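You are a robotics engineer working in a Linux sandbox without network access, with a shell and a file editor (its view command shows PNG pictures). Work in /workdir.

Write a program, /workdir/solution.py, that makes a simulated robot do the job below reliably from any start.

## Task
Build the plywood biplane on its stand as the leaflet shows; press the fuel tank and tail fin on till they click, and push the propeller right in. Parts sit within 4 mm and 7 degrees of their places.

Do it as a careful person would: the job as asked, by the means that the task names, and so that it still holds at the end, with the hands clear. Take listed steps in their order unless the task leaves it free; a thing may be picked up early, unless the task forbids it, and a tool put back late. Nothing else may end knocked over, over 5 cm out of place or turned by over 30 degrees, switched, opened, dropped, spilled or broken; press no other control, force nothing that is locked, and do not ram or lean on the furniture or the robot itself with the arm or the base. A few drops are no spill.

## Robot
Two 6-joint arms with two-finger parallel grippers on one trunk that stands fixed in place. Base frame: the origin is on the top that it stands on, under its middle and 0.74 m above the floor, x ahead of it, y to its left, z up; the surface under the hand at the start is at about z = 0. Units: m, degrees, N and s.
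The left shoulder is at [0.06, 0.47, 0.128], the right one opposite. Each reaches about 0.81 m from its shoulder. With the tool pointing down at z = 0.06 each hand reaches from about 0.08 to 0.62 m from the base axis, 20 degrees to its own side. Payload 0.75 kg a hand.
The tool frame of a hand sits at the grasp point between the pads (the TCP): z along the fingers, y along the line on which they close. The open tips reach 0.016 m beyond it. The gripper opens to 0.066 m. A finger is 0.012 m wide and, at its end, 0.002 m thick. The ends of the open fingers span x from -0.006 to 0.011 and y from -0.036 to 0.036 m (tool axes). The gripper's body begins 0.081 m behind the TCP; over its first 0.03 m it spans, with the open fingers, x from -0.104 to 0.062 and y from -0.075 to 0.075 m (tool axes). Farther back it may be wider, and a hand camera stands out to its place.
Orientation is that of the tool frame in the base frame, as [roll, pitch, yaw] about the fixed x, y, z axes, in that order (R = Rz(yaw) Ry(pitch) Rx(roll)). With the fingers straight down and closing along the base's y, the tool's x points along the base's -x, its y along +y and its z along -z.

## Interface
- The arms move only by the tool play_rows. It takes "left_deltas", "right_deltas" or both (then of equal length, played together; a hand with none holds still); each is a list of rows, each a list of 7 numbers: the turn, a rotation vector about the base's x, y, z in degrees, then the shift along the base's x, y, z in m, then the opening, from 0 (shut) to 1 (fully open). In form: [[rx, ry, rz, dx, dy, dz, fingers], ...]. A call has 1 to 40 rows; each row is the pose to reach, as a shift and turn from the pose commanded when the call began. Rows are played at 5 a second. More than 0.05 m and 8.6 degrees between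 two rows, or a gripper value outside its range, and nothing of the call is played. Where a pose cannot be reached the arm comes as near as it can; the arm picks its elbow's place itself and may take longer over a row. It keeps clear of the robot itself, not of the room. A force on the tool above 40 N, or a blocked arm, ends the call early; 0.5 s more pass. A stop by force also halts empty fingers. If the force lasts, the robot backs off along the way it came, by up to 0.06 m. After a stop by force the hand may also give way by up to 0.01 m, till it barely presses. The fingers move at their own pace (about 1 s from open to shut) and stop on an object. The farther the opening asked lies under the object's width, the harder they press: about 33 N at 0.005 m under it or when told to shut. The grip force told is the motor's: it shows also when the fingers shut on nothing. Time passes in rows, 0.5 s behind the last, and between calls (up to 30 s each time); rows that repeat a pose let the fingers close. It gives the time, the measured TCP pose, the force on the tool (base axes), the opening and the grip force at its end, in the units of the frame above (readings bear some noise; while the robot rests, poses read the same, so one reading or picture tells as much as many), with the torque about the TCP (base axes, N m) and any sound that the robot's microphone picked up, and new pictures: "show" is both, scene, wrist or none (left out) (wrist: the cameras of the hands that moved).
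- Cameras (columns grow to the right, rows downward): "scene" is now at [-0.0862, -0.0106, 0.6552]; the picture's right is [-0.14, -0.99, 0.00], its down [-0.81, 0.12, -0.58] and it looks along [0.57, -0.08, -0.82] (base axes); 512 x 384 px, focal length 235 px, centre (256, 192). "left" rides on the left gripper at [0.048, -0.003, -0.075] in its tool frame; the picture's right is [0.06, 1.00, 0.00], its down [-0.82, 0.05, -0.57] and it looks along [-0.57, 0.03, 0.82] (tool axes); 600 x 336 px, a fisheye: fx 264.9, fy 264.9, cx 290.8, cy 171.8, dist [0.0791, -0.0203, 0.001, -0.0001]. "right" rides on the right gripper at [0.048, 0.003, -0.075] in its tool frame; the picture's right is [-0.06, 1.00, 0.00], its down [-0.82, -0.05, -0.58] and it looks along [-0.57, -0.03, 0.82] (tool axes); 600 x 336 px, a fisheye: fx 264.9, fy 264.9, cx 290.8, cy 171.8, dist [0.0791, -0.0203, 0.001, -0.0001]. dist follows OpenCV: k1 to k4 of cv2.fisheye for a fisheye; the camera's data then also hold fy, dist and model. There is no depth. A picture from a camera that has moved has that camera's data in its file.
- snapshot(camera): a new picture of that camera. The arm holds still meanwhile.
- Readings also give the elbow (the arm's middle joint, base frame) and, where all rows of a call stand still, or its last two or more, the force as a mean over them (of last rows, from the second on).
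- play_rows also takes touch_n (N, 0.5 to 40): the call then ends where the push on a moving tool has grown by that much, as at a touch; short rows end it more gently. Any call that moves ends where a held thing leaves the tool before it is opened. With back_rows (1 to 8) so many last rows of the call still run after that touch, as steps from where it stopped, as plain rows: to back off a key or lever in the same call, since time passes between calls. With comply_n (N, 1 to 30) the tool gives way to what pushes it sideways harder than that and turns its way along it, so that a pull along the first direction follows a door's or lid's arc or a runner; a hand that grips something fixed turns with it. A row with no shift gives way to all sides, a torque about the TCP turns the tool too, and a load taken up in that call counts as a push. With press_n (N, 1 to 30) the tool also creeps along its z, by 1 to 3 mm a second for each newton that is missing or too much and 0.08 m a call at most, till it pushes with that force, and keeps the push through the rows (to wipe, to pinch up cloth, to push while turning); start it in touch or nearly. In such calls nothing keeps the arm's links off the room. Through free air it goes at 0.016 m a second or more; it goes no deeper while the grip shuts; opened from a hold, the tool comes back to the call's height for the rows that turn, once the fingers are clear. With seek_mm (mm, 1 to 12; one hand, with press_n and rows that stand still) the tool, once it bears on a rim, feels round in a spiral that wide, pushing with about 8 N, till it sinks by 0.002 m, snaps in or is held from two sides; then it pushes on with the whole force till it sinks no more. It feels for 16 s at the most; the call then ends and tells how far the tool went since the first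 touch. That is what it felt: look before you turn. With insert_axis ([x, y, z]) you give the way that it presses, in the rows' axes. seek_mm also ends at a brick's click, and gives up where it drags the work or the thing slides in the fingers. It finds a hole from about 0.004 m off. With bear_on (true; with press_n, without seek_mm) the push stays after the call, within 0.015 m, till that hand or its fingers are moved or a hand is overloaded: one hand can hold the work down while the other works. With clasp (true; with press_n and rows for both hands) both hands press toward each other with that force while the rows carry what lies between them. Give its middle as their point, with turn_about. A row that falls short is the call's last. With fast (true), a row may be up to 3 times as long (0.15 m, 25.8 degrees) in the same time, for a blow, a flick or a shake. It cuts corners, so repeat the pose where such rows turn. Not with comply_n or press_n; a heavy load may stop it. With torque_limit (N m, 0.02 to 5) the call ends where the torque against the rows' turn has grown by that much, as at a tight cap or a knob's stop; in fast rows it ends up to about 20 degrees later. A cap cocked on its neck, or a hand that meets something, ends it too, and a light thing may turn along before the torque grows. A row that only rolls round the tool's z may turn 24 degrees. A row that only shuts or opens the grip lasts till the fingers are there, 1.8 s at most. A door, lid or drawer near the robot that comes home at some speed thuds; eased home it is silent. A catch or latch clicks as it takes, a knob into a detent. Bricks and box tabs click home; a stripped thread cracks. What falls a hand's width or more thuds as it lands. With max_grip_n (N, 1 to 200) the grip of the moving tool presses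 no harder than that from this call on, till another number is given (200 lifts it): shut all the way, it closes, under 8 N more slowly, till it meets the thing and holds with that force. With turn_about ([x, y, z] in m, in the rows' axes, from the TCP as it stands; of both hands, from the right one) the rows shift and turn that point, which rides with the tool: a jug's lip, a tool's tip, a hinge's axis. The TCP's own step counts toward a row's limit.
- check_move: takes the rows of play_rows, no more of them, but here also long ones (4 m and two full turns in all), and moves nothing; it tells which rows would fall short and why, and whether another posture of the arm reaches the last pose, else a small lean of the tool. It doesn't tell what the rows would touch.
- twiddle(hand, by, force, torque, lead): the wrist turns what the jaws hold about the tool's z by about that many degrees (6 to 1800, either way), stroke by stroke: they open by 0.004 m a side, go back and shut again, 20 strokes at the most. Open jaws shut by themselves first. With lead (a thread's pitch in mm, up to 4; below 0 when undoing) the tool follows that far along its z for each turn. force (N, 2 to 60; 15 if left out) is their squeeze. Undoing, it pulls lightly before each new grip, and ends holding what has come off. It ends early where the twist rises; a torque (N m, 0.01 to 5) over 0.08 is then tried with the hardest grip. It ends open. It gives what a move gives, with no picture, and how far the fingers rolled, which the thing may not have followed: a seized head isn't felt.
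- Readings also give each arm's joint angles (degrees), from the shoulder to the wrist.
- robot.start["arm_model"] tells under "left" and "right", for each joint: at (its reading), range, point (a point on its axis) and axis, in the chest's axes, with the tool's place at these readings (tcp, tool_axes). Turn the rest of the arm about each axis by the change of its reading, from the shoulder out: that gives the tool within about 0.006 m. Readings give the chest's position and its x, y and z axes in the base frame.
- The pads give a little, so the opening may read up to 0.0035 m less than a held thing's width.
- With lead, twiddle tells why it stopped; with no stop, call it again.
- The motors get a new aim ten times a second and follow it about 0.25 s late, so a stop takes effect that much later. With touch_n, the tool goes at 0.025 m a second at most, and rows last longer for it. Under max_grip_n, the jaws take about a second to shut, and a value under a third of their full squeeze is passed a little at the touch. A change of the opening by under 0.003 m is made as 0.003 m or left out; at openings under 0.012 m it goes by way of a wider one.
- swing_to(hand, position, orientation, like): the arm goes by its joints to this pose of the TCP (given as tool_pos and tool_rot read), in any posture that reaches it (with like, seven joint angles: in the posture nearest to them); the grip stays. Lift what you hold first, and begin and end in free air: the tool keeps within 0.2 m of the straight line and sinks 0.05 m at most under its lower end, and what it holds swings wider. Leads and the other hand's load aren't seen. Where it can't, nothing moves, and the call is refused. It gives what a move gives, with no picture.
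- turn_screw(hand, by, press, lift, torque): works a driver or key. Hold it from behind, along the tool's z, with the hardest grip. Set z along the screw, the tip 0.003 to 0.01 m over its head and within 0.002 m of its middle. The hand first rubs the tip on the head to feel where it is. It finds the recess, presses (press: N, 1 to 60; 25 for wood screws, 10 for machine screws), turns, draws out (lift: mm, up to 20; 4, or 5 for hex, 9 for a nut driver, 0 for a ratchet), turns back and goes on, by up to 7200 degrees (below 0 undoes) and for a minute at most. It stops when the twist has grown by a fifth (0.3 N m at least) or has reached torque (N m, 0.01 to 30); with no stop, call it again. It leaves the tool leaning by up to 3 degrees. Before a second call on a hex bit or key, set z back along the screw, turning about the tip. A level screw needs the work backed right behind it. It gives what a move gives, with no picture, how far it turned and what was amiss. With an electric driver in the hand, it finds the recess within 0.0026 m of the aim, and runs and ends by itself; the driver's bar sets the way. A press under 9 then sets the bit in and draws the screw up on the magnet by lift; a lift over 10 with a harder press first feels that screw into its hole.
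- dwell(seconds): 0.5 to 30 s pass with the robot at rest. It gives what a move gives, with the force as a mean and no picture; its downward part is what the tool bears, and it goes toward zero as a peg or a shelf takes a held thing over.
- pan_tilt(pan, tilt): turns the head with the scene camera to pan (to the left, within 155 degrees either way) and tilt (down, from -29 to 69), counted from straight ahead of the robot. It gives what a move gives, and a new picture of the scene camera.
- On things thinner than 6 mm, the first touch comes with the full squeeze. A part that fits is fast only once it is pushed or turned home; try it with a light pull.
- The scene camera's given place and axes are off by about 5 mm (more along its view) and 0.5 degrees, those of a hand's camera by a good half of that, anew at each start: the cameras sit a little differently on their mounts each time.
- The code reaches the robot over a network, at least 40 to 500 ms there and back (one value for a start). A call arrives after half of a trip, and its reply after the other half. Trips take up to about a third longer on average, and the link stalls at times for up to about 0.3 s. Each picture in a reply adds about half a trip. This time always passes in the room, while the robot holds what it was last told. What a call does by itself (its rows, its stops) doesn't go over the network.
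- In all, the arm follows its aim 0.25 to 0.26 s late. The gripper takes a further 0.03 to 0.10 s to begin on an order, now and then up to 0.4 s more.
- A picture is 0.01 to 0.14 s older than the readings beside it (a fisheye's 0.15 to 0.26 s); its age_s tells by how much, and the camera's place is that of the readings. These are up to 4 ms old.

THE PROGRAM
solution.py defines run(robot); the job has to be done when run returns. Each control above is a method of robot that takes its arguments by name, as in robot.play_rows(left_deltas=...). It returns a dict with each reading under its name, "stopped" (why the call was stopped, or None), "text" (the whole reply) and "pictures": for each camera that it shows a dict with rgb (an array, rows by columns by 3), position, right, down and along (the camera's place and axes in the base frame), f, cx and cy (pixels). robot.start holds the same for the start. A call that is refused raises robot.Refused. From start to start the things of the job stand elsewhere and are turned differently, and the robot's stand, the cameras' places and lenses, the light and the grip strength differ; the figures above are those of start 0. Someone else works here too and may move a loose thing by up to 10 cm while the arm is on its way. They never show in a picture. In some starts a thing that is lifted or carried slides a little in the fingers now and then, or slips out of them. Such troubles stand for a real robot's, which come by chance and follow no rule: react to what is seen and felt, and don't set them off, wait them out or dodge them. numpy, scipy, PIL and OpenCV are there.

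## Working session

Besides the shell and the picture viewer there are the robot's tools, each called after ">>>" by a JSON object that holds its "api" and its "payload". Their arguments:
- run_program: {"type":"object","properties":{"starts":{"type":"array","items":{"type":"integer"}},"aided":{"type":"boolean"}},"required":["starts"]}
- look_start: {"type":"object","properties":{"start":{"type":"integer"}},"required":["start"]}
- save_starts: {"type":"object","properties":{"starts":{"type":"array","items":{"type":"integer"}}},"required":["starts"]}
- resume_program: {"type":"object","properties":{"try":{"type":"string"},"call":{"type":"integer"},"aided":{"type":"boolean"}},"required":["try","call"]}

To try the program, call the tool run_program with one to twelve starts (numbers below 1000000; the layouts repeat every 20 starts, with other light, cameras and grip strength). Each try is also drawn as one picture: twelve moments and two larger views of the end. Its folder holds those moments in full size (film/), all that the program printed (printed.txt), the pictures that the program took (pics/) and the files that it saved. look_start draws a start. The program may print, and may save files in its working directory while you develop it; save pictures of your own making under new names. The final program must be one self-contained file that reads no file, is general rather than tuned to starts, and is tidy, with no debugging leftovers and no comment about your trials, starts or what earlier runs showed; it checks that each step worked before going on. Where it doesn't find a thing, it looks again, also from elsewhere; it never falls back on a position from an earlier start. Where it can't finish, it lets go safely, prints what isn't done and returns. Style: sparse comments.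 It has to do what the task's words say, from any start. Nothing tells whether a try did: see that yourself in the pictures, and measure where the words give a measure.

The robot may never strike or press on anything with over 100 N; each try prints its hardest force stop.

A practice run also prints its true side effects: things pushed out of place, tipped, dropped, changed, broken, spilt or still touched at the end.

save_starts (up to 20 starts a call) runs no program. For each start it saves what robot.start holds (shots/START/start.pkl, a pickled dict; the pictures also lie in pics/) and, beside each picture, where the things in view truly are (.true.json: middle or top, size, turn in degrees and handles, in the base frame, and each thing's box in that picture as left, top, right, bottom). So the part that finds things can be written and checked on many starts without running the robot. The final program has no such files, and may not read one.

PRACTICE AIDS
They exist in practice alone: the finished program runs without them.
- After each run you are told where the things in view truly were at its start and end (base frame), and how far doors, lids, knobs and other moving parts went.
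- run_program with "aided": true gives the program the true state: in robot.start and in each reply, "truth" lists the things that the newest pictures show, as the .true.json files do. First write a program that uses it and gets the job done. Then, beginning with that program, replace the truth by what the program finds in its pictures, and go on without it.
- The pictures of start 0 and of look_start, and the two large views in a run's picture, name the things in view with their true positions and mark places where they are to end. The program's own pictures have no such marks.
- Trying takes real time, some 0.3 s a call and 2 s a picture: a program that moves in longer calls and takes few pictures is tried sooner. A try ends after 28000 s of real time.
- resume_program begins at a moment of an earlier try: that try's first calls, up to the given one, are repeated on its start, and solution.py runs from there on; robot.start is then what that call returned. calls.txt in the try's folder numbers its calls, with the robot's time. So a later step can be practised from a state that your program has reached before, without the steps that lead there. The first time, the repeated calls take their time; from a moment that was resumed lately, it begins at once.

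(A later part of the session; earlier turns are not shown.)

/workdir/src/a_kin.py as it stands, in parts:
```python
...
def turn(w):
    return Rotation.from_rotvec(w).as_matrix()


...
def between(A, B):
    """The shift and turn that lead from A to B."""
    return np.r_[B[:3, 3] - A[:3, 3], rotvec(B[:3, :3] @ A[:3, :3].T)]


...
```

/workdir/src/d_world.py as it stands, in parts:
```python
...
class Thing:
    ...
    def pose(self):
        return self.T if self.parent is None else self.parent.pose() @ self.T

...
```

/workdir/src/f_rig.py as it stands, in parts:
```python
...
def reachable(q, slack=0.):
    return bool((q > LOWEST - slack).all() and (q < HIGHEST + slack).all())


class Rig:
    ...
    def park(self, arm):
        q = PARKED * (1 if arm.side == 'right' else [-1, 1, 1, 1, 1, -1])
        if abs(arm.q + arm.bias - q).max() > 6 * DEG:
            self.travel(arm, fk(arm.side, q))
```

```bash
cd /workdir; cat src/i_job.py
```

```text
from h_find import *
# ---------------------------------------------------------------- the job

LOOSENESS = spread(np.array([.2, .2, .3]), np.array([.5, 1.1, .6]))


class Fitting:
    """Joins a held part to its bearer: one corner of the joint goes in first and feels for the walls.

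    A stage is the corner's place (x, y and height in mm from the joint's entry), the tilt and the push (N).
    """

    def __init__(self, job, arm, thing, corner):
        self.job, self.rig, self.arm, self.thing, self.part, self.corner = job, job.rig, arm, thing, PARTS[thing.name], corner
        self.axes, self.tip = self.part.mouth[:3, :3], apply(self.part.mouth, np.r_[corner * self.part.size / 2, 0])
        self.inward, self.depth = corner * (1 if self.part.male else -1), self.part.depth / MM
        self.stage, self.entered = None, False

    def tool(self, stage):
        shift = self.axes @ (stage[:3] * MM + self.part.depth * Z)
        return self.job.goal(self.thing, self.entered) @ pose(p=shift) @ tilted(self.part, self.corner, stage[3]) @ inv(self.thing.T)

    def place(self):
        return ((apply(inv(self.job.goal(self.thing)) @ self.thing.pose(), self.tip) - self.tip) @ self.axes - self.part.depth * Z) / MM

    def go(self, place, tilt, push=(0, 0, 0), rows=8, tail=4):
        stage = np.r_[place, tilt, push]
        stages = np.linspace(self.stage, stage, rows + 1)[1:]
        pushes = stages[:, 4:] @ (self.job.goal(self.thing)[:3, :3] @ self.axes).T
        self.rig.follow(self.arm, [self.tool(s) for s in stages], apply(self.thing.T, self.tip), pushes, tail)
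        self.stage = stage

    def look(self, touched=True):
        bearer = self.job.bearer(self.thing)
        self.job.watch(self.arm, self.thing, touched, bearer)
        if not (bearer.seen or self.job.stand.seen):
            raise Trouble('the %s is not where it should be' % bearer.name)
        return self.place()

    def hover(self):
        rig, arm, aside = self.rig, self.arm, -2.6 * self.inward
        self.stage = np.r_[aside, 14, 1, 0, 0, 0]
        if norm(self.place()) > 40:
            rig.travel(arm, self.tool(self.stage + [0, 0, 20, 0, 0, 0, 0]))
            self.look(False)
        rig.glide(arm, self.tool(self.stage), tail=4)
        self.look(False)
        self.stage[2] = 4
        for _ in range(3):
            rig.settle(arm, self.tool(self.stage), MM, apply(self.thing.T, self.tip), 1)
            if abs(self.look(False)[:2] - aside).max() < 1.3:
                break

    def enter(self):
        self.hover()
        self.go(np.r_[self.stage[:2], -.5], 1, -2 * Z)
        beyond = np.full(2, .6)
        for rows in (12, 6, 6, 6):
            self.go(np.r_[beyond * self.inward, -1], 1, np.r_[.2 * self.inward, -2], rows)
            place = self.look()
            short = -place[:2] * self.inward
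            if place[2] < (-2.3 if short.max() < .7 else -3.4) or short.min() < -2:
                break
            beyond += np.clip(short + .8, 0, 2)
        return place[2] < -2.2

    def slide(self):
        x, y, z = self.stage[:3] = self.place()
        self.go([x / 2, y / 2, z - .5], 0, np.r_[.1 * self.inward, -2], rows=10)
        height = self.look()[2] + self.depth
        self.entered = True
        if self.thing.name == 'upper wing' and height < self.depth - 1:
            # Lifted clear, the struts stand upright again.
            self.go([0, 0, 10 - self.depth], 0, rows=5, tail=8)
            self.look()
            self.go([0, 0, 5 - self.depth], 0, -Z, rows=6, tail=6)
            return self.look()[2] + self.depth < 9
        for force in (2.5, 4, 6):
            if height < (3.3 if self.thing.name in SNAPPING else 1) or height > self.depth - 1:
                break
            self.stage[2] = height - self.depth
            self.go([0, 0, -self.depth], 0, -force * Z, rows=6 + int(height), tail=6)
            height = self.look()[2] + self.depth
        return height < min(4, self.depth / 2)

    def snap(self):
        for force in (11, 17, 24):
            if self.rig.clicks == self.thing.clicks:
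                self.go([0, 0, -self.depth], 0, -force * Z)
        self.go([0, 0, -self.depth], 0, -Z)
        self.look()

    def withdraw(self):
        self.go([0, 0, 10], 0, rows=10 - int(self.place()[2]) // 2)
        if self.look()[2] < 2:
            raise Trouble('the %s is stuck' % self.thing.name)


class Job(Finder):
    def __init__(self, robot):
        super().__init__(Rig(robot))
        self.stand, self.done, self.tried = self.furniture['stand'], [], []
        self.stand.place = pose()
        for thing in self.parts:
            thing.place, thing.clicks, thing.stuck = PARTS[thing.name].place.copy(), 0, False
        self.parts[4].place[0, 3] *= -1

    def bearer(self, thing):
        return next(t for t in [self.stand] + self.parts if t.name == PARTS[thing.name].on)

    def goal(self, thing, upright=False):
        """Where a part belongs: on its bearer as that stands, or as it would stand if nothing tilted it."""
        bearer = self.parts[1] if upright and thing.name == 'upper wing' else self.bearer(thing)
        T = bearer.pose()
        if upright and bearer is not self.stand:
            mouth = PARTS[bearer.name].mouth
            G = self.goal(bearer, True) @ mouth
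            T = G @ pose(rz(rotvec((inv(G) @ T @ mouth)[:3, :3])[2])) @ inv(mouth)
        return T @ inv(bearer.place) @ thing.place

    def misfit(self, thing):
        """How far a part's joint is aside, short of home, and turned."""
        mouth = PARTS[thing.name].mouth
        d = between(pose(), inv(self.goal(thing) @ mouth) @ thing.pose() @ mouth)
        return norm(d[:2]), d[2], norm(d[3:])

    def joined(self, thing):
        aside, short, turned = self.misfit(thing)
        return aside < 4 * MM and -4 * MM < short < PARTS[thing.name].depth - MM and turned < 12 * DEG

    def home(self, thing, tolerance):
        return thing.seen and self.joined(thing) and self.misfit(thing)[1] < tolerance and self.misfit(thing)[2] < 5 * DEG

    def shaken(self):
        self.stand.loosen(spread(np.array([1, 1, .01]), np.array([.02, .02, .5])))
        for thing in self.done:
            thing.relax(inv(thing.parent.place) @ thing.place, LOOSENESS, .7)

    def watch(self, arm, thing, touched=False, *others):
        """Looks at a part in the hand, or about to be, and at the model."""
        if touched:
            self.shaken()
        if thing is arm.held:
            if arm.empty():
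                raise Trouble('the %s has slipped out' % thing.name)
            thing.loosen(spread(.3, .6) if touched else spread(.1, .2), arm.pose() @ pose(p=PAD))
        self.rig.look(arm, thing, self.stand, *others)
        if not thing.seen:
            raise Trouble('the %s is not where it should be' % thing.name)

    def take(self, arm, thing, grip):
        rig = self.rig

        def target(back=0.):
            return backed(thing.pose() @ grip.T, back)

        self.tried.append((arm, grip))
        rig.fingers(arm, grip.opening)
        rig.travel(arm, target(.05))
        self.watch(arm, thing)
        rig.glide(arm, target(.024), tail=4)
        self.watch(arm, thing)
        rig.settle(arm, target(), 1.2 * MM, tries=2)
        rig.fingers(arm, 0)
        if abs(arm.width + 1.5 * MM - grip.width) > 3.5 * MM:
            thing.found = thing.parent in rig.arms
            raise Trouble('the fingers did not close on the %s' % thing.name)
        thing.attach(arm)
        thing.loosen(*thing.doubt())
        thing.loosen(spread(1.5, 2), arm.pose() @ pose(p=PAD))
        arm.held, arm.grip, thing.stuck = thing, grip, False
        self.world.constrain(about(-apply(target(), PAD))[:3].T.dot(arm.pose()[:3, 1])[None] @ (thing.jacobian() - arm.jacobian()),
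                             -apply(thing.T @ grip.T, PAD)[1:2], np.eye(1) * (.4 * MM) ** 2)

    def release(self, arm):
        rig = self.rig
        rig.glide(arm, arm.pose(), tail=6)
        arm.held = None
        rig.fingers(arm, arm.width + 13 * MM)
        rig.glide(arm, backed(arm.pose(), .04))

    def leave(self, thing):
        """Notes that a part is left on its joint, down which it may slide."""
        short, part = max(self.misfit(thing)[1], 0), PARTS[thing.name]
        thing.attach(self.bearer(thing))
        thing.T = shifted(thing.T, -short / 2 * part.out * (part.out @ Z))
        thing.loosen(spread(.4 + abs(part.out) * (1 + short / MM / 2), 1.5))

    def put_down(self, arm):
        """Lays a held part on a free spot of the table."""
        rig, thing, options = self.rig, arm.held, []
        others, R = self.world.bodies(arm, thing), thing.pose()[:3, :3]
        for up, yaw in itertools.product([*rests(thing.name), R[2]], range(-180, 180, 30)):
            level = rz(yaw * DEG) @ upright(R @ up) @ R
            for x, y in itertools.product(np.arange(.12, .46, .055), np.arange(-.33, .34, .055)):
                T = pose(level, (x, y, 2 * MM - (thing.shape.corners @ level[2]).min())) @ inv(thing.T)
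                tipping = 6 * all(up @ rest < .99 for rest in rests(thing.name))
                options.append((strain(arm, [T]) + 2 * T[2, 2] + tipping + 2 * norm(between(arm.pose(), T)[:3]), T))
        for margin in (.04, .015):
            for cost, T in sorted(options, key=lambda o: o[0]):
                load = [(thing.shape, T @ thing.T)]
                if cost < np.inf and gap(load, others + FIXTURES, margin) >= margin and rig.room(arm, ik(arm.side, T), others, .002, arm.width + .013) > 0:
                    rig.travel(arm, shifted(T, .03 * Z))
                    rig.glide(arm, T)
                    thing.attach(None)
                    thing.loosen(spread(3, 5))
                    return self.release(arm)
        raise Trouble('no place to lay the %s down' % thing.name)

    def fetch(self, thing):
        """Gets a part into the hand that can fit it."""
        rig = self.rig
        for _ in range(5):
            plan = Planner(rig, thing, self.goal(thing)).plan(self.tried)
            arm, grip, _ = plan[0]
            if arm.held is not thing:
                rig.park(rig.other(arm))
                self.take(arm, thing, grip)
                self.retreat(arm)
            elif len(plan) == 1:
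                return arm
            else:
                giver, (arm, grip, meeting) = arm, plan[1]
                rig.travel(giver, meeting @ inv(thing.T))
                self.watch(giver, thing)
                self.take(arm, thing, grip)
                self.release(giver)
                rig.park(giver)
            self.watch(arm, thing)
        raise Trouble('no grip to fit the %s with' % thing.name)

    def seat(self, arm, thing):
        planner = Planner(self.rig, thing, self.goal(thing))
        alike = planner.best_seating(arm, Grip(inv(thing.T), arm.grip.width, 0))[1]
        thing.attach(arm, inv(alike))
        thing.clicks = self.rig.clicks
        corners = planner.corners(arm, Grip(inv(thing.T), arm.grip.width, 0), self.goal(thing))
        for _, corner in (corners * 5)[:5]:
            fitting = Fitting(self, arm, thing, corner)
            if fitting.enter() and fitting.slide():
                if thing.name in SNAPPING:
                    fitting.snap()
                self.leave(thing)
                self.release(arm)
                return self.watch(arm, thing, True, self.bearer(thing))
            fitting.withdraw()
        raise Trouble('the %s does not go on' % thing.name)

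    def poking(self, point, axes, width):
        """An arm, and a pose in which its fingertips, open along one of the axes, can press down on a point."""
        options, obstacles = [], self.world.bodies(*self.rig.arms)
        for arm, axis, sign, lean in itertools.product(self.rig.arms, axes, (1, -1), range(-45, 46, 15)):
            approach = turn(axis * lean * DEG) @ -Z
            R = np.c_[np.cross(axis * sign, approach), axis * sign, approach]
            tip = np.array([4 - 4.9 * np.sign(round(R[2, 0], 2)), 0, 16]) * MM
            T = pose(R, point - R @ tip)
            options.append((strain(arm, [T, shifted(T, .03 * Z)]) + abs(lean) / 15, arm, T, tip))
        for cost, arm, T, tip in sorted(options, key=lambda o: o[0]):
            if cost < np.inf and all(self.rig.room(arm, ik(arm.side, shifted(T, up * Z)), obstacles, .004, width) > .002 for up in (.004, .03)):
                return arm, T, tip
        raise Trouble('no way to press')

    def press(self, thing, forces):
        """Presses a part down with the fingertips, harder each time, till it clicks."""
        rig, (point, axes, width), clicks = self.rig, PARTS[thing.name].spot, self.rig.clicks
        point, width = np.array(point) * MM, width * MM
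        arm, T, tip = self.poking(apply(thing.pose(), point), [self.stand.pose()[:3, :3] @ axis for axis in axes], width)

        def target(height=0.):
            return shifted(T, apply(thing.pose(), point) - apply(T, tip) + height * Z)

        rig.park(rig.other(arm))
        rig.travel(arm, target(.03))
        self.watch(arm, thing, True)
        rig.fingers(arm, width)
        rig.glide(arm, target(.008), tail=4)
        rig.look(arm, thing)
        rig.settle(arm, target(.003), MM, tip, 2)
        for before, force in zip([0, *forces], forces):
            rig.follow(arm, [target()] * 8, tip, np.outer(np.linspace(before, force, 8), -Z), 4)
            if rig.clicks > clicks:
                break
        rig.follow(arm, [target()] * 8, tip, np.outer(np.linspace(force, 0, 8), -Z), 0)
        rig.glide(arm, target(.03))
        self.leave(thing)
        self.inspect(thing, self.bearer(thing))

    def fit(self, thing):
        if thing.parent not in self.rig.arms:
            self.locate(thing)
        if thing.parent is not self.bearer(thing) or thing.stuck or not self.joined(thing):
            self.seat(self.fetch(thing), thing)
        silent = thing.name in SNAPPING and thing.clicks == self.rig.clicks
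        if not (silent or self.home(thing, 1.5 * MM)):
            self.inspect(thing, self.bearer(thing))
        if thing.seen and self.joined(thing) and (silent or not self.home(thing, 1.5 * MM)):
            self.press(thing, (12, 19, 26, 32) if thing.name in SNAPPING else (6,))
        silent = thing.name in SNAPPING and thing.clicks == self.rig.clicks
        if not self.home(thing, (1 if silent else 2.3) * MM):
            thing.stuck = True
            raise Trouble('the %s is not home' % thing.name)
        thing.relax(inv(thing.parent.place) @ thing.place, LOOSENESS, .5)
        self.done.append(thing)

    def retreat(self, arm):
        """Draws a hand, with what it holds, back from what is near."""
        rig, thing = self.rig, arm.held
        if thing:
            way = self.goal(thing)[:3, :3] @ PARTS[thing.name].out if self.joined(thing) else Z
            return rig.glide(arm, shifted(arm.pose(), .04 * way))
        if arm.opening == 0 and arm.width > 2 * MM:
            rig.fingers(arm, arm.width + 13 * MM)
        if rig.room(arm, arm.q + arm.bias, self.world.bodies(arm), .02) < .015:
            rig.glide(arm, backed(arm.pose(), .04))

    def recover(self, thing):
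        """After a mishap: finds out what the hands still hold, and gets them clear."""
        rig = self.rig
        rig.call('dwell', seconds=1)
        holders = [arm for arm in rig.arms if arm.held and not arm.empty()]
        for arm in rig.arms:
            arm.held = thing if arm in holders and (arm is thing.parent or thing.parent not in holders) else None
            if arm.held and arm is not thing.parent:
                thing.attach(arm)
        if thing.parent in rig.arms and not holders:
            if self.joined(thing):
                self.leave(thing)
            else:
                thing.attach(None)
                thing.found = False
        for arm in sorted(rig.arms, key=lambda arm: arm.held is not None):
            if arm.held is None or rig.room(arm, arm.q + arm.bias, self.world.bodies(arm, thing), .03, load=(thing.shape, thing.T)) < .03:
                self.retreat(arm)
        if holders:
            self.look_over()

    def build(self, last=10):
        for thing in self.parts[len(self.done):last]:
            self.tried = []
            for attempt in range(10):
                try:
                    if attempt:
                        self.recover(thing)
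                    if thing.parent in self.rig.arms:
                        self.regain(thing, attempt % 3 == 0)
                    self.fit(thing)
                    break
                except (Trouble, self.rig.robot.Refused) as trouble:
                    print(trouble)
            else:
                raise Trouble('giving up on the %s' % thing.name)

    def regain(self, thing, afresh):
        """Sees how a part lies in the hand; if that fails, or if it is to be gripped afresh, lays it down."""
        arm = thing.parent
        thing.loosen(*thing.doubt())
        self.rig.look(arm, thing)
        if afresh or not thing.seen:
            self.put_down(arm)
```

```bash
cd /workdir; cat tmp/devjob.py; cat tmp/ev.sh tmp/ll.sh; cat tmp/v.py; ls tmp runs
```

```text
import sys,os,traceback,time,pickle; sys.path[:0]=['/workdir/src','/workdir/tmp']
from dev import *
import i_job
from i_job import *
from rec import *
LOG=open('log.txt','w',buffering=1); os.makedirs('ov',exist_ok=True)
ST={'n0':0,'rec':None,'cpu':0}
def say(*a):
    r=ST['rec']; print('%d'%(ST['n0']+r.n),'%.0f'%getattr(r,'last',r.start).get('t',0),*a,file=LOG)
def wrap(cls,name,after=None,before=None):
    f=getattr(cls,name)
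    def g(*a,**k):
        if before: before(*a,**k)
        r=f(*a,**k)
        if after: after(r,*a,**k)
        return r
    setattr(cls,name,g)
def overlay(pic,rig,focus):
    t=time.process_time(); n=ST['n0']+ST['rec'].n
    im=draw(pic,rig.world,1.5,things=[t for t in rig.world.things if t.fit is not None or t in focus])
    cv2.putText(im,str(n),(200,20),0,.6,(0,255,255),2); cv2.imwrite('ov/%d.jpg'%n,im); ST['cpu']+=time.process_time()-t
    say('  look',' '.join('%s%s:%.2f/%d'%('*'*(t in focus),t.name[:5],t.fit.support,t.fit.count) for t in rig.world.things if t.fit is not None and (t.fit.count or t in focus)))
wrap(Rig,'look',lambda r,rig,arm,*focus:overlay(r,rig,focus))
wrap(Rig,'look_round',lambda r,rig,*a:overlay(r,rig,()))
def called(r,rig,control,**k):
    e=extra(r) if control!='snapshot' else ''
    if r.get('stopped') or 'ound' in e or 'reach' in e or 'click' in e: say('  !!',control,e[:300])
wrap(Rig,'call',called)
wrap(Finder,'identify',lambda r,s,t,*a,**k:say(' identify',t.name,r,(t.centre()*1e3).round(0),t.pose()[2,:3].round(2)))
wrap(Planner,'plan',lambda r,s,*a:say(' plan',s.thing.name,'%.1f'%s.cost,[(a.side,round(g.width*1e3),(apply(g.T,PAD)*1e3).round().tolist(),g.T[:3,2].round(1).tolist()) for a,g,_ in r]))
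wrap(Job,'take',lambda r,s,arm,t,g:say(' took',t.name,'w %.1f'%(arm.width*1e3),(between(g.T,inv(t.T))*[1e3,1e3,1e3,57,57,57]).round(1)))
def fl(r,s,*a):
    M=inv(s.job.goal(s.thing)@tilted(s.part,s.corner,s.stage[3]))@s.thing.pose()
    say('   stage',s.stage.round(1),'read',s.read.round(1),'seen',r.round(1),'rot',(rotvec(M[:3,:3])/DEG).round(1),'S',(s.job.stand.pose()[:2,3]*1e3).round(1))
wrap(Fitting,'look',fl,lambda s,*a:setattr(s,'read',s.place()))
def err(job,t): 
    M=inv(job.stand.pose()@t.place)@t.pose(); return np.r_[(apply(M,t.shape.mid)-t.shape.mid)*1e3,rotvec(M[:3,:3])/DEG].round(1)
def save(job,tag):
    rob=job.rig.robot; job.rig.robot=None; n=ST['n0']+ST['rec'].n
    pickle.dump((n,job),open('state_%s.pkl'%tag,'wb')); job.rig.robot=rob; say('saved',tag,'call',ST['rec'].n)
def begin(robot,state=None):
    ST['rec']=robot=Rec(robot)
    if state is None: return Job(robot)
    ST['n0'],job=pickle.load(open('/workdir/runs/'+state,'rb')); job.rig.robot=robot
    for t in job.world.things: t.shape=SHAPES.get(t.name)
    job.rig.__dict__.setdefault('clicks',0); job.__dict__.setdefault('tried',[])
    for t in job.parts: t.__dict__.setdefault('clicks',0); t.__dict__.setdefault('stuck',False)
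    for t in job.done:
        if t.parent is not job.bearer(t): t.attach(job.bearer(t))
    return job
def resumed(robot,run,k,n,step=None):
    """State k of a run, replayed up to its call n; then the real robot takes over."""
    R=Replay(run); job=begin(R,'%s/state_%s.pkl'%(run,k)); R.n=ST['n0']; R.C=R.C[:n+1]; F={}
    wrap(Fitting,'__init__',lambda r,s,*a:F.update(f=s))
    cmd={}
    wrap(Rig,'play',lambda r,rig,arm,*a,**k:cmd.update({arm:arm.command}))
    try: (step or (lambda j:j.fit(j.parts[k])))(job)
    except End: pass
    ST['n0']=n; ST['rec']=job.rig.robot=Rec(robot); return job,F.get('f')
def side_view(rig,b,point,azs,dists=(.16,.19,.22),elevs=(10,20,30)):
    obst=rig.world.bodies(b); C=[]
    for az,roll,up,elev,dist in itertools.product(azs,(0,180),(-15,0,15),elevs,dists):
        d=rz(az*DEG)@ry(elev*DEG)@X; d2=rz(az*DEG)@ry((elev+up)*DEG)@X; right=unit(np.cross(d2,Z)); R=np.c_[right,np.cross(d2,right),d2]@rz(roll*DEG)
        Tt=pose(R,point-d*dist)@inv(b.camera.T); q=ik(b.side,Tt)
        if reachable(q) and rig.room(b,q,obst,.03,partner=rig.other(b).q)>.014: C.append((.2*abs(q[3])+.2*abs(q[5])+abs(up)*.01+elev*.03+dist*20,(az,elev,dist),Tt))
    c=min(C,key=lambda c:c[0]); rig.travel(b,c[2]); return c[1]
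def tru(job,names=('lower wing','fuselage','wing strut','upper wing')):
    T=ST['rec'].truth or []
    return ' '.join('%s z%s t%d'%(t['name'][:3],[round(z*1e3) for z in t['foot_top_z']],t['tilt']) for n in names for t in T if t['name']==n)
def errs(job,P): return ' '.join('%s%s'%(p.name[:2],err(job,p)[[0,2,4,5]]) for p in P)
def named(cls,name):
    wrap(cls,name,before=lambda s,*a,**k:say(' >',name,*[getattr(x,'name',x) for x in a]))
for n in('recover','put_down','press','search','look_over'): named(Job,n)
for n in('snap','withdraw'): named(Fitting,n)
_T=Trouble.__init__
def _ti(s,*a): Exception.__init__(s,*a); ST['rec'] and say(' TROUBLE',*a)
Trouble.__init__=_ti
wrap(Job,'fit',lambda r,s,t:(say('DONE',t.name,err(s,t),'clicks',s.rig.clicks),save(s,len(s.done))))
def main(job,first=0,last=10):
    i_job.print=lambda *a:None
    try:
        if not job.stand.found: job.survey(); save(job,0)
        job.build(last)
    except Exception: say(traceback.format_exc()); print(traceback.format_exc()[-200:])
    say('cpu',time.process_time(),ST['cpu']); print('done',len(job.done))
# events only: ev.sh RUNPREFIX [from] [to]
for r in $(ls -d /workdir/runs/$1 2>/dev/null || ls -d /workdir/runs/$1*); do echo "== $r"; awk -v a=${2:-0} -v b=${3:-99999} '($1+0>=a && $1+0<=b)' $r/log.txt | grep -E 'DONE|TROUBLE| > |!!' | sed -E 's/ +/ /g; s/\[ /[/g; s/ \]/]/g; s/^([0-9]+) 0 /\1 /; s/ clicks 0//' | awk '{k=$0; sub(/^[0-9]+ [0-9]* ?/,"",k); if(c[k]++<2) print}' | cut -c1-${W:-150}; done
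awk -v a=$2 -v b=$3 '($1+0>=a && $1+0<=b)' /workdir/runs/$1/log.txt | grep -v saved | sed -E 's/ +/ /g; s/\[ /[/g; s/ \]/]/g; s/^([0-9]+) 0 /\1 /; s/read \[[^]]*\] //; s/ wing :[^ ]*//; s/ (fin|tank|prope|tailp|strut|under):[^ ]*//g' | cut -c1-${W:-140}
# tile overlays: v.py RUN n n n ... [cCOLS] [sSCALE]
import sys,cv2,numpy as np,glob; sys.path.insert(0,'/workdir/tmp')
from dev import tile
run=sorted(glob.glob('/workdir/runs/'+sys.argv[1]+'*'))[0] if not sys.argv[1].startswith('/') else sys.argv[1]; A=sys.argv[2:]
o={a[0]:a[1:] for a in A if not a[0].isdigit()}; sc=float(o.get('s',.7)); ims=[cv2.imread(f'{run}/ov/{a}.jpg') for a in A if a[0].isdigit()]
if 'z' in o: x,y,w,h=map(int,o['z'].split(',')); ims=[i[y:y+h,x:x+w] for i in ims]
tile([cv2.resize(i,None,fx=sc,fy=sc,interpolation=cv2.INTER_AREA if sc<1 else cv2.INTER_CUBIC) for i in ims],int(o.get('c',2)),'/workdir/tmp/o.png')
runs:
002_start1
003_start0
004_start0
005_start0
005_start7
006_start0
007_start0
008_start0
009_start0
010_start0
011_start0
011_start100
011_start20
011_start40
011_start60
011_start80
012_start60
013_start60
014_start60
015_start60
016_start0
016_start7
017_start7
018_start7
019_start0
019_start7
020_start0
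020_start7
021_start7
022_start7
023_start1
023_start15
023_start2
023_start3
023_start5
023_start8

tmp:
P.json
P1.json
__pycache__
a.png
a.txt
b.png
b.txt
b1.png
b2.png
ba.py
ba1.pkl
boot.py
cams.pkl
case_019_start0_35.pkl
case_019_start0_37.pkl
case_019_start0_54.pkl
case_019_start7_28.pkl
col.py
dev.py
devjob.py
ed.py
ev.sh
ex2.py
f2.py
f3.py
fake.py
ft.py
fv.py
i_job_old.py
j1.py
j2.py
k.py
lg.sh
ll.sh
lv.py
m0.png
m1.png
m2.png
m3.png
mm.py
models.py
mont.py
o.png
o2.png
ov.py
r1.py
reach.py
rec.py
rectify.py
s1.py
s2.py
s3.py
smoke.py
snd.py
t1.py
t2.py
t3.py
t4.py
t5.py
t6.py
t7.py
t8.py
v.py
w_start60
```

```bash
cd /workdir; cat tmp/fake.py tmp/rec.py; for r in runs/023*; do echo $r; grep saved $r/log.txt | tail -3; done
```

```text
# contact-free stand-in for logic tests: python3 tmp/fake.py START [START..]
import sys,os; sys.path[:0]=['/workdir/src','/workdir/tmp','/workdir']
from dev import *
from h_find import *
def lying(t,n):
    if t['tilt']<5: return tpose(t)
    sh=SHAPES[n]; best=None; box=np.array(list(itertools.product(*zip(sh.lo,sh.hi))))
    for ax in (Y,-Y,X,-X)[:2 if n=='fin' else 4]:
        R=rz(t['yaw']*DEG)@turn(ax*t['tilt']*DEG); e=abs(np.ptp(box@R[2])-np.ptp(t['foot_top_z']))
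        if best is None or e<best[0]: best=e,R
    T=pose(best[1],t['centre']-best[1]@sh.mid); T[2,3]-=apply(T,sh.corners)[:,2].min(); return T
class Fake:
    class Refused(Exception): pass
    def __init__(s,st):
        s.start=S=start(st); s.t=0; s.things=[[NAMES.get(t['name'],t['name']),lying(t,NAMES.get(t['name'],t['name']))] for t in truth(st)]
        s.T={h:pose(Rotation.from_euler('xyz',S[h+'_tool_rot'],degrees=True).as_matrix(),S[h+'_tool_pos']) for h in('left','right')}
        s.cmd=dict(s.T); s.w={h:.066 for h in s.T}; s.held={h:None for h in s.T}; s.mount={h:inv(s.T[h])@Camera.stated(S['pictures'][h]) for h in s.T}
        s.head=Camera.stated(S['pictures']['scene']); s.rays={}; s.hook=None
        s.start=dict(S,pictures={c:s.picture(c) for c in('left','right','scene')})
    bias={'left':0,'right':0}
    def true(s,h): return fk(h,ik(h,s.T[h])+s.bias[h])
    def picture(s,c):
        d=dict(s.start['pictures'][c]); V=s.head if c=='scene' else s.true(c)@s.mount[c]; h,w=d['rgb'].shape[:2]
        if c not in s.rays: s.rays[c]=Picture(d,Camera(World(),'c',pose(),np.eye(6))).rays(np.stack(np.meshgrid(np.arange(w*1.),np.arange(h*1.)),-1)).reshape(-1,3)
        B=[(SHAPES[n],T) for n,T in s.things]+[b for k in s.T for b in hand(s.true(k),s.w[k])[:2+(k!=c)]]
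        _,_,_,m,n=cast(B,V[:3,3],s.rays[c]@V[:3,:3].T)
        rgb=np.array([c[0] for c in COLOURS.values()])[m]*(.62+.38*np.maximum(n[:,2:],0)+.1*n[:,:1]+.06*n[:,1:2])
        V=s.head if c=='scene' else s.T[c]@s.mount[c]
        d.update(rgb=(cv2.GaussianBlur(rgb.reshape(h,w,3),(0,0),.7)+np.random.normal(size=(h,w,3))*2).clip(0,255).astype(np.uint8),position=V[:3,3],right=V[:3,0],down=V[:3,1],along=V[:3,2]); return d
    def reply(s,**k):
        r=dict(t=s.t,stopped=None,text='',**k)
        for h,T in s.T.items(): r.update({h+'_tool_pos':T[:3,3],h+'_tool_rot':Rotation.from_matrix(T[:3,:3]).as_euler('xyz',degrees=True),h+'_width':s.w[h],h+'_contact_force':np.zeros(3)})
        return r
    def snapshot(s,camera): return dict(pictures={camera:s.picture(camera)},text='')
    def pan_tilt(s,pan,tilt): s.head=pose(rz(pan*DEG)@ry(tilt*DEG)@np.array([[0,0,1],[-1,0,0],[0,-1,0]]),s.head[:3,3]); return s.reply(pictures={'scene':s.picture('scene')})
    def goto(s,h,T):
        s.cmd[h]=T; q=ik(h,T); s.T[h]=fk(h,q-SAG*gravity_torques(h,q))
        if s.held[h]: s.held[h][0][1]=s.true(h)@s.held[h][1]
    def swing_to(s,hand,position,orientation): s.goto(hand,pose(Rotation.from_euler('xyz',orientation,degrees=True).as_matrix(),position)); return s.reply()
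    def dwell(s,seconds): return s.reply()
    def play_rows(s,show=None,left_deltas=None,right_deltas=None,**k):
        for h,R in(('left',left_deltas),('right',right_deltas)):
            if R is None: continue
            R=np.array(R); assert len(R)<=40 and 0<=R[:,6].min() and R[:,6].max()<=1; r=R[-1]; s.t+=len(R)/5+.6
            s.goto(h,nudged(s.cmd[h],np.r_[r[3:6],r[:3]*DEG])); w=r[6]*.066
            if s.held[h] and w>s.w[h]:
                t=s.held[h][0]; s.held[h]=None
                if t[0] in PARTS and not any(x and x[0] is t for x in s.held.values()):
                    St=[T for n,T in s.things if n=='stand'][0]
                    for G in (St@(PARTS[t[0]].place*np.where(np.arange(16).reshape(4,4)==3,sg,1))@a for sg in(1,-1) for a in PARTS[t[0]].alike):
                        if norm(between(G,t[1])*[1,1,1,.1,.1,.1])<.012: t[1]=G
            if not s.held[h]:
                for t in s.things if w<s.w[h] else():
                    y=np.linspace(-s.w[h]/2,s.w[h]/2,200); p=apply(inv(t[1])@s.true(h),PAD+y[:,None]*Y); y=y[np.min([c.distance(p) for c in SHAPES[t[0]].pieces],0)<MM]
                    if len(y) and np.ptp(y)-2*MM>w: w=np.ptp(y)-3*MM; s.held[h]=t,shifted(inv(s.true(h))@t[1],-Y*(y[0]+y[-1])/2); s.goto(h,s.cmd[h]); break
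                s.w[h]=w
        if s.hook: s.hook(s)
        return s.reply()
if __name__=='__main__':
    st=int(sys.argv[1]); d='/tmp/f%d'%st; os.system('rm -rf '+d); os.makedirs(d); os.chdir(d)
    import solution; F=Fake(st)
    if len(sys.argv)>2:
        job=pickle.load(open('/workdir/runs/'+sys.argv[2],'rb'))[1]; TH=[t for t in job.world.things if t.name in SHAPES and t.found]
        F.things=[[t.name,t.pose()] for t in TH]
        for a in job.rig.arms:
            h=a.side; F.T[h]=a.tool; F.cmd[h]=a.tool if a.command is None else a.command; F.w[h]=a.width; F.mount[h]=a.camera.T
            if a.held: F.held[h]=F.things[TH.index(a.held)],a.held.T
        F.bias={a.side:a.bias for a in job.rig.arms}
    solution.run(F)
import pickle, time, atexit
class Rec:
    """Records all calls and replies (dev only)."""
    def __init__(s,robot): s.r=robot; s.start=robot.start; s.Refused=robot.Refused; s.f=open('calls.pkl','wb'); pickle.dump(('start',{},robot.start),s.f); s.n=0; s.last=robot.start; s.truth=robot.start.get('truth')
    def __getattr__(s,k):
        def f(**kw):
            r=getattr(s.r,k)(**kw); s.n+=1; s.last=r; pickle.dump((k,kw,r),s.f); s.f.flush()
            if r.get('truth'): s.truth=r['truth']
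            return r
        return f
def load(run):
    f=open(f'/workdir/runs/{run}/calls.pkl','rb'); out=[]
    while True:
        try: out.append(pickle.load(f))
        except EOFError: return out
def extra(r): return ' | '.join(l for l in r['text'].split('\n') if not l.startswith(('left_','right_','chest','head','t:','left joints','right joints')))
class End(BaseException): pass
class Replay:
    """Gives the recorded replies again, whatever is asked."""
    class Refused(Exception): pass
    def __init__(s,run): s.C=load(run); s.start=s.C[0][2]; s.n=0
    def __getattr__(s,k):
        def f(**kw):
            s.n+=1
            if s.n>=len(s.C) or s.C[s.n][0]!=k: raise End('call %d %s'%(s.n,k))
            return s.C[s.n][2]
        return f
runs/023_start1
226 0 saved 5 call 226
263 0 saved 6 call 263
348 0 saved 7 call 348
runs/023_start15
300 0 saved 6 call 300
400 0 saved 7 call 400
482 0 saved 8 call 482
runs/023_start2
196 0 saved 5 call 196
233 0 saved 6 call 233
320 0 saved 7 call 320
runs/023_start3
252 0 saved 4 call 252
283 0 saved 5 call 283
331 0 saved 6 call 331
runs/023_start5
163 0 saved 4 call 163
195 0 saved 5 call 195
246 0 saved 6 call 246
runs/023_start8
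233 0 saved 6 call 233
318 0 saved 7 call 318
383 0 saved 8 call 383
```

```bash
cd /workdir; W=170 bash tmp/ev.sh 023
```

```text
== /workdir/runs/023_start1
12 > search fuselage
19 > search tank
25 > search fin
62 DONE undercarriage [-0.1 0. -0.1 0.1 0. -0.1]
97 DONE lower wing [-0.3 -0.3 0.1 0.2 0.2 -0.4]
132 DONE fuselage [-0.4 -1.1 0.3 0.5 -0.1 -0.1]
160 DONE strut [0.3 0.7 -0.4 0.3 -0. 0.6]
191 TROUBLE the lower wing is not where it should be
191 > recover strut
193 490 > look_over
226 DONE strut [-0. -1.4 -0.2 0.4 0.2 0.8]
263 DONE upper wing [0.1 -0.1 -0. -0.2 -0.1 0.5]
291 > snap
300 > press tank (12, 19, 26, 32)
311 791 !! play_rows stops so far: 1, the hardest at 40 N | stopped in row 5 (left hand): the force on the tool passed its limit at 40 N (the readings are from after the 
311 791 TROUBLE a move ended early: stopped in row 5 (left hand): the force on the tool passed its limit at 40 N (the readings are from after the stop); the commanded pos
311 791 > recover tank
316 > press tank (12, 19, 26, 32)
327 834 !! play_rows stops so far: 2, the hardest at 40 N | stopped in row 12 (left hand): the force on the tool passed its limit at 40 N (the readings are from after the
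327 834 TROUBLE a move ended early: stopped in row 12 (left hand): the force on the tool passed its limit at 40 N (the readings are from after the stop); the commanded po
327 834 > recover tank
348 DONE tank [-0.6 -0.7 0.7 0.3 -0.5 0.1]
358 915 TROUBLE the fingers did not close on the tailplane
358 915 > recover tailplane
359 917 > search tailplane
374 958 TROUBLE the fingers did not close on the tailplane
374 958 > recover tailplane
375 960 > search tailplane
502 1324 TROUBLE giving up on the tailplane
== /workdir/runs/023_start15
13 > search tank
19 > search fin
59 DONE undercarriage [0.1 0.2 -0.3 0.1 -0. 0.]
90 DONE lower wing [0.4 0.3 0.3 0.3 0.4 0.1]
125 DONE fuselage [0.4 0.1 -0.2 -0. 0.2 0.2]
150 > withdraw
152 TROUBLE the strut is stuck
152 > recover strut
154 380 > look_over
181 DONE strut [10. 4.1 -6.3 -2.6 9.5 -0.1]
217 DONE strut [0.2 -1.1 -0.4 0.6 -0.1 0.2]
251 > press upper wing (6,)
265 TROUBLE the upper wing is not home
265 > recover upper wing
300 DONE upper wing [0.1 -0.4 0.4 0. -0.2 0.2]
330 > withdraw
341 > snap
350 > press tank (12, 19, 26, 32)
362 880 !! play_rows stops so far: 1, the hardest at 40 N | stopped in row 8 (right hand): the force on the tool passed its limit at 40 N (the readings are from after the
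362 880 TROUBLE a move ended early: stopped in row 8 (right hand): the force on the tool passed its limit at 40 N (the readings are from after the stop); the commanded po
362 880 > recover tank
367 > press tank (12, 19, 26, 32)
378 923 !! play_rows stops so far: 2, the hardest at 40 N | stopped in row 11 (right hand): the force on the tool passed its limit at 40 N (the readings are from after th
378 923 TROUBLE a move ended early: stopped in row 11 (right hand): the force on the tool passed its limit at 40 N (the readings are from after the stop); the commanded p
378 923 > recover tank
400 DONE tank [0.2 -1. 0.5 0.5 -0.5 0.7]
417 TROUBLE the tailplane is not where it should be
417 > recover tailplane
418 1033 > look_over
482 DONE tailplane [6.4 -0.8 0.6 -0.1 -0.2 -0.1]
485 TROUBLE no way to bring the fin to its place
485 > recover fin
488 TROUBLE no way to bring the fin to its place
488 > recover fin
512 TROUBLE giving up on the fin
== /workdir/runs/023_start2
13 > search undercarriage
20 > search tank
26 > search fin
61 DONE undercarriage [-0. -0. -0. 0.1 -0.1 -0.1]
86 > withdraw
103 DONE lower wing [0.3 -0.1 0.3 -0.3 0.1 0.2]
135 DONE fuselage [-0.3 -0.1 0.1 0.1 0. 0.3]
164 DONE strut [0.2 1.3 -0.4 -0.2 0.1 1.1]
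196 DONE strut [-0.5 1.2 0.5 -0.1 -0.3 -0.4]
233 DONE upper wing [0.2 -0.1 0.2 0.1 -0. -0.1]
263 > withdraw
280 > snap
289 > press tank (12, 19, 26, 32)
299 683 !! play_rows stops so far: 1, the hardest at 41 N | stopped in row 7 (left hand): the force on the tool passed its limit at 41 N (the readings are from after the 
299 683 TROUBLE a move ended early: stopped in row 7 (left hand): the force on the tool passed its limit at 41 N (the readings are from after the stop); the commanded pos
299 683 > recover tank
304 > press tank (12, 19, 26, 32)
320 DONE tank [0.1 0.1 0.6 -0.1 0.2 -0.8]
328 752 !! play_rows left hand out of reach, approached as far as the arm can: row 7 (row 7: the arm would meet the robot's body; short by 0.007 m and 0.0 degrees) | stop
328 752 TROUBLE a move ended early: out of reach
328 752 > recover tailplane
340 778 !! play_rows left hand out of reach, approached as far as the arm can: row 2 (row 2: the arm would meet the robot's body; short by 0.007 m and 0.0 degrees) | stop
340 778 TROUBLE a move ended early: out of reach
340 778 > recover tailplane
352 804 !! play_rows left hand out of reach, approached as far as the arm can: row 2 (row 2: the arm would meet the robot's body; short by 0.005 m and 0.0 degrees) | stop
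364 831 !! play_rows left hand out of reach, approached as far as the arm can: row 1 (row 1: the arm would meet the robot's body; short by 0.004 m and 1.0 degrees) | stop
376 857 !! play_rows left hand out of reach, approached as far as the arm can: row 2 (row 2: the arm would meet the robot's body; short by 0.004 m and 0.0 degrees) | stop
388 883 !! play_rows left hand out of reach, approached as far as the arm can: row 2 (row 2: the arm would meet the robot's body; short by 0.006 m and 0.0 degrees) | stop
400 909 !! play_rows left hand out of reach, approached as far as the arm can: row 2 (row 2: the arm would meet the robot's body; short by 0.004 m and 0.0 degrees) | stop
412 936 !! play_rows left hand out of reach, approached as far as the arm can: row 2 (row 2: the arm would meet the robot's body; short by 0.006 m and 0.0 degrees) | stop
436 988 TROUBLE giving up on the tailplane
== /workdir/runs/023_start3
13 > search undercarriage
19 > search fuselage
26 > search tank
32 > search fin
71 DONE undercarriage [0.1 -0.1 -0.1 0.1 0. -0.]
93 > withdraw
108 > withdraw
129 DONE lower wing [-0.2 0.2 0.2 -0.1 -0.1 0.]
141 320 !! play_rows stopped in row 8 (left hand): the held thing left the tool; the commanded pose is now the measured one
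141 320 TROUBLE a move ended early: stopped in row 8 (left hand): the held thing left the tool; the commanded pose is now the measured one
141 320 > recover fuselage
143 323 > search fuselage
196 430 !! play_rows left hand out of reach, approached as far as the arm can: row 1 (row 1: joint 5 at its end (1 is at the shoulder); short by 0.009 m and 1.0 degrees)
196 430 TROUBLE a move ended early: out of reach
196 430 > recover fuselage
197 432 > look_over
222 DONE fuselage [-0.3 -0.5 0. 0.1 -0.1 -0.3]
252 DONE strut [0.5 -0.4 -0.4 0.2 0.1 -0.1]
283 DONE strut [0.1 1.8 0.2 0.1 0.3 -1.4]
331 DONE upper wing [0.4 0.1 0.5 0.1 -0. -0.5]
340 728 !! play_rows left hand out of reach, approached as far as the arm can: row 2 (row 2: the arm would meet the robot's body; short by 0.003 m and 0.0 degrees)
340 728 TROUBLE a move ended early: out of reach
340 728 > recover tank
350 751 !! play_rows left hand out of reach, approached as far as the arm can: row 3 (row 3: the arm would meet the robot's body; short by 0.007 m and 0.0 degrees)
350 751 > recover tank
383 > snap
392 > press tank (12, 19, 26, 32)
403 867 !! play_rows stops so far: 1, the hardest at 40 N | stopped in row 7 (left hand): the force on the tool passed its limit at 40 N (the readings are from after the 
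403 867 TROUBLE a move ended early: stopped in row 7 (left hand): the force on the tool passed its limit at 40 N (the readings are from after the stop); the commanded pos
408 > press tank (12, 19, 26, 32)
419 904 !! play_rows stops so far: 2, the hardest at 40 N | stopped in row 8 (left hand): the force on the tool passed its limit at 40 N (the readings are from after the 
419 904 TROUBLE a move ended early: stopped in row 8 (left hand): the force on the tool passed its limit at 40 N (the readings are from after the stop); the commanded pos
435 939 !! play_rows stops so far: 3, the hardest at 40 N | stopped in row 8 (left hand): the force on the tool passed its limit at 40 N (the readings are from after the 
435 939 TROUBLE a move ended early: stopped in row 8 (left hand): the force on the tool passed its limit at 40 N (the readings are from after the stop); the commanded pos
451 974 !! play_rows stops so far: 4, the hardest at 40 N | stopped in row 7 (left hand): the force on the tool passed its limit at 40 N (the readings are from after the 
451 974 TROUBLE a move ended early: stopped in row 7 (left hand): the force on the tool passed its limit at 40 N (the readings are from after the stop); the commanded pos
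467 1009 !! play_rows stops so far: 5, the hardest at 40 N | stopped in row 7 (left hand): the force on the tool passed its limit at 40 N (the readings are from after the
483 1045 !! play_rows stops so far: 6, the hardest at 40 N | stopped in row 8 (left hand): the force on the tool passed its limit at 40 N (the readings are from after the
499 1081 !! play_rows stops so far: 7, the hardest at 40 N | stopped in row 7 (left hand): the force on the tool passed its limit at 40 N (the readings are from after the
515 1117 !! play_rows stops so far: 8, the hardest at 40 N | stopped in row 7 (left hand): the force on the tool passed its limit at 40 N (the readings are from after the
515 1117 TROUBLE giving up on the tank
== /workdir/runs/023_start5
13 > search tank
19 > search fin
60 DONE undercarriage [-0.1 -0. -0. -0. -0. 0.]
97 DONE lower wing [0.5 -0.3 0.3 0.5 0.1 0.]
129 DONE fuselage [-0.4 -0.1 -0. 0.1 -0.1 0.2]
163 DONE strut [-0.5 2.3 -0.3 -0.2 -0.2 1.7]
195 DONE strut [0.2 2.1 -0.5 -0.3 0.1 -1.3]
216 TROUBLE the upper wing is not where it should be
216 > recover upper wing
218 428 > look_over
246 DONE upper wing [0.3 -0.2 -0.1 0.5 0.1 -0.]
276 > snap
285 > press tank (12, 19, 26, 32)
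296 583 !! play_rows stops so far: 1, the hardest at 40 N | stopped in row 10 (right hand): the force on the tool passed its limit at 40 N (the readings are from after th
296 583 TROUBLE a move ended early: stopped in row 10 (right hand): the force on the tool passed its limit at 40 N (the readings are from after the stop); the commanded p
296 583 > recover tank
302 > press tank (12, 19, 26, 32)
306 610 !! play_rows right hand out of reach, approached as far as the arm can: row 1 (row 1: the arm is stretched; short by 0.014 m and 1.0 degrees) | stops so far: 1, t
306 610 TROUBLE a move ended early: out of reach
306 610 > recover tank
321 649 !! play_rows stops so far: 2, the hardest at 40 N | stopped in row 9 (right hand): the force on the tool passed its limit at 40 N (the readings are from after the
321 649 TROUBLE a move ended early: stopped in row 9 (right hand): the force on the tool passed its limit at 40 N (the readings are from after the stop); the commanded po
330 673 !! play_rows right hand out of reach, approached as far as the arm can: row 1 (row 1: the arm is stretched; short by 0.013 m and 0.0 degrees) | stops so far: 2, t
330 673 TROUBLE a move ended early: out of reach
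345 706 !! play_rows stops so far: 3, the hardest at 40 N | stopped in row 10 (right hand): the force on the tool passed its limit at 40 N (the readings are from after th
345 706 TROUBLE a move ended early: stopped in row 10 (right hand): the force on the tool passed its limit at 40 N (the readings are from after the stop); the commanded p
361 754 !! play_rows stops so far: 4, the hardest at 40 N | stopped in row 8 (right hand): the force on the tool passed its limit at 40 N (the readings are from after the
361 754 TROUBLE a move ended early: stopped in row 8 (right hand): the force on the tool passed its limit at 40 N (the readings are from after the stop); the commanded po
377 802 !! play_rows stops so far: 5, the hardest at 40 N | stopped in row 6 (right hand): the force on the tool passed its limit at 40 N (the readings are from after the
377 802 TROUBLE a move ended early: stopped in row 6 (right hand): the force on the tool passed its limit at 40 N (the readings are from after the stop); the commanded po
393 851 !! play_rows stops so far: 6, the hardest at 40 N | stopped in row 10 (right hand): the force on the tool passed its limit at 40 N (the readings are from after th
409 899 !! play_rows stops so far: 7, the hardest at 40 N | stopped in row 10 (right hand): the force on the tool passed its limit at 40 N (the readings are from after th
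425 946 !! play_rows stops so far: 8, the hardest at 40 N | stopped in row 6 (right hand): the force on the tool passed its limit at 40 N (the readings are from after the
425 946 TROUBLE a move ended early: stopped in row 6 (right hand): the force on the tool passed its limit at 40 N (the readings are from after the stop); the commanded po
425 946 TROUBLE giving up on the tank
== /workdir/runs/023_start8
13 > search undercarriage
20 > search fuselage
30 > search tank
37 > search fin
72 DONE undercarriage [-0.1 -0. -0. 0.1 -0.1 -0.2]
105 DONE lower wing [-0.2 0.2 0.2 -0.1 -0. -0.3]
141 DONE fuselage [-0.8 0. 0.1 0. -0.3 0.3]
169 DONE strut [0.5 -1.4 0. 0.3 -0. -0.8]
200 DONE strut [-0.1 3.2 -0. 0.2 -0.3 -2.2]
233 DONE upper wing [-0.7 -0. 0.2 0.2 -0.1 -1.]
277 > snap
286 > press tank (12, 19, 26, 32)
296 630 !! play_rows stops so far: 1, the hardest at 40 N | stopped in row 10 (right hand): the force on the tool passed its limit at 40 N (the readings are from after th
296 630 TROUBLE a move ended early: stopped in row 10 (right hand): the force on the tool passed its limit at 40 N (the readings are from after the stop); the commanded p
296 630 > recover tank
302 > press tank (12, 19, 26, 32)
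318 DONE tank [-0.6 -0.5 0.5 0.5 -0.1 0.9]
383 DONE tailplane [-2.3 -0.1 -0. 0. -0.2 1.3]
430 > withdraw
443 TROUBLE the fuselage is not where it should be
443 > recover fin
445 972 > look_over
463 > withdraw
480 TROUBLE the fuselage is not where it should be
480 > recover fin
482 1037 > look_over
518 > put_down right
616 TROUBLE the fin does not go on
618 1277 !! play_rows right hand out of reach, approached as far as the arm can: row 3 (row 3: the arm is stretched; short by 0.008 m and 1.0 degrees) | stops so far: 1, 
618 1277 TROUBLE a move ended early: out of reach
676 > snap
681 TROUBLE the fin is not where it should be
686 > put_down right
694 > search fin
705 TROUBLE no place to look from
733 TROUBLE no place to look from
741 1631 !! play_rows right hand out of reach, approached as far as the arm can: row 25 (row 25: the arm would meet the robot's body; short by 0.008 m and 6.0 degrees) | 
741 1631 TROUBLE a move ended early: out of reach
801 TROUBLE the fin is not to be found
892 TROUBLE the fin is not to be found
1061 > press fin (12, 19, 26, 32)
1079 TROUBLE the fin is not home
1079 TROUBLE giving up on the fin
```

```bash
cd /workdir; cat tmp/ed.py; cat > solution.py <<'E'
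import sys,time,pickle; sys.path[:0]=['/workdir/tmp','/workdir/src']
from i_job import *
from rec import extra
def run(robot):
    rig=Rig(robot); out=[]; rng=np.random.default_rng(0); t0=time.time()
    for arm in rig.arms: rig.park(arm)
    for n in range(420):
        arm=rig.arms[n%2]; sg=1 if arm.side=='left' else -1
        while True:
            az=rng.uniform(-85,20)*sg*DEG; z=rng.choice([.018,.03,.045,.08,.13]); lean=rng.uniform(0,40)*DEG; la=rng.uniform(0,2*np.pi)
            R=turn(rz(la)@X*lean)@rz(rng.uniform(-np.pi,np.pi))@DOWN; d=rz(az)@X; s=SHOULDER[arm.side]*[1,1,0]
            P=[pose(R,s+d*r+z*Z) for r in np.arange(.33,.07,-.01)]
            Q=[ik(arm.side,T) for T in P]
            k=next((i for i,q in enumerate(Q) if not reachable(q,2*DEG) or abs(q-Q[max(i-1,0)]).max()>15*DEG),len(Q))
            if k>12: break
        P=P[:k]; q0=ik(arm.side,arm.command); P=[fk(arm.side,q0+(Q[0]-q0)*u) for u in np.linspace(0,1,9)[1:-1]]+P
        S=np.array([between(arm.command,T) for T in P])
        try: r=robot.check_move(**{arm.side+'_deltas':np.c_[S[:,3:]/DEG,S[:,:3],[rng.choice([.35,1])]*len(S)].tolist()}); 
        except robot.Refused as e: print('refused',e); continue
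        out.append((arm.side,P,r['text']))
        if n<3: print(list(r),r['text'][:600])
    pickle.dump(out,open('cm.pkl','wb')); print(time.time()-t0)
E
```

```text
def sub(f,a,b,n=1):
    f='/workdir/src/'+f if '/' not in f else f
    s=open(f).read(); assert s.count(a)==n,(f,a,s.count(a)); open(f,'w').write(s.replace(a,b))
```

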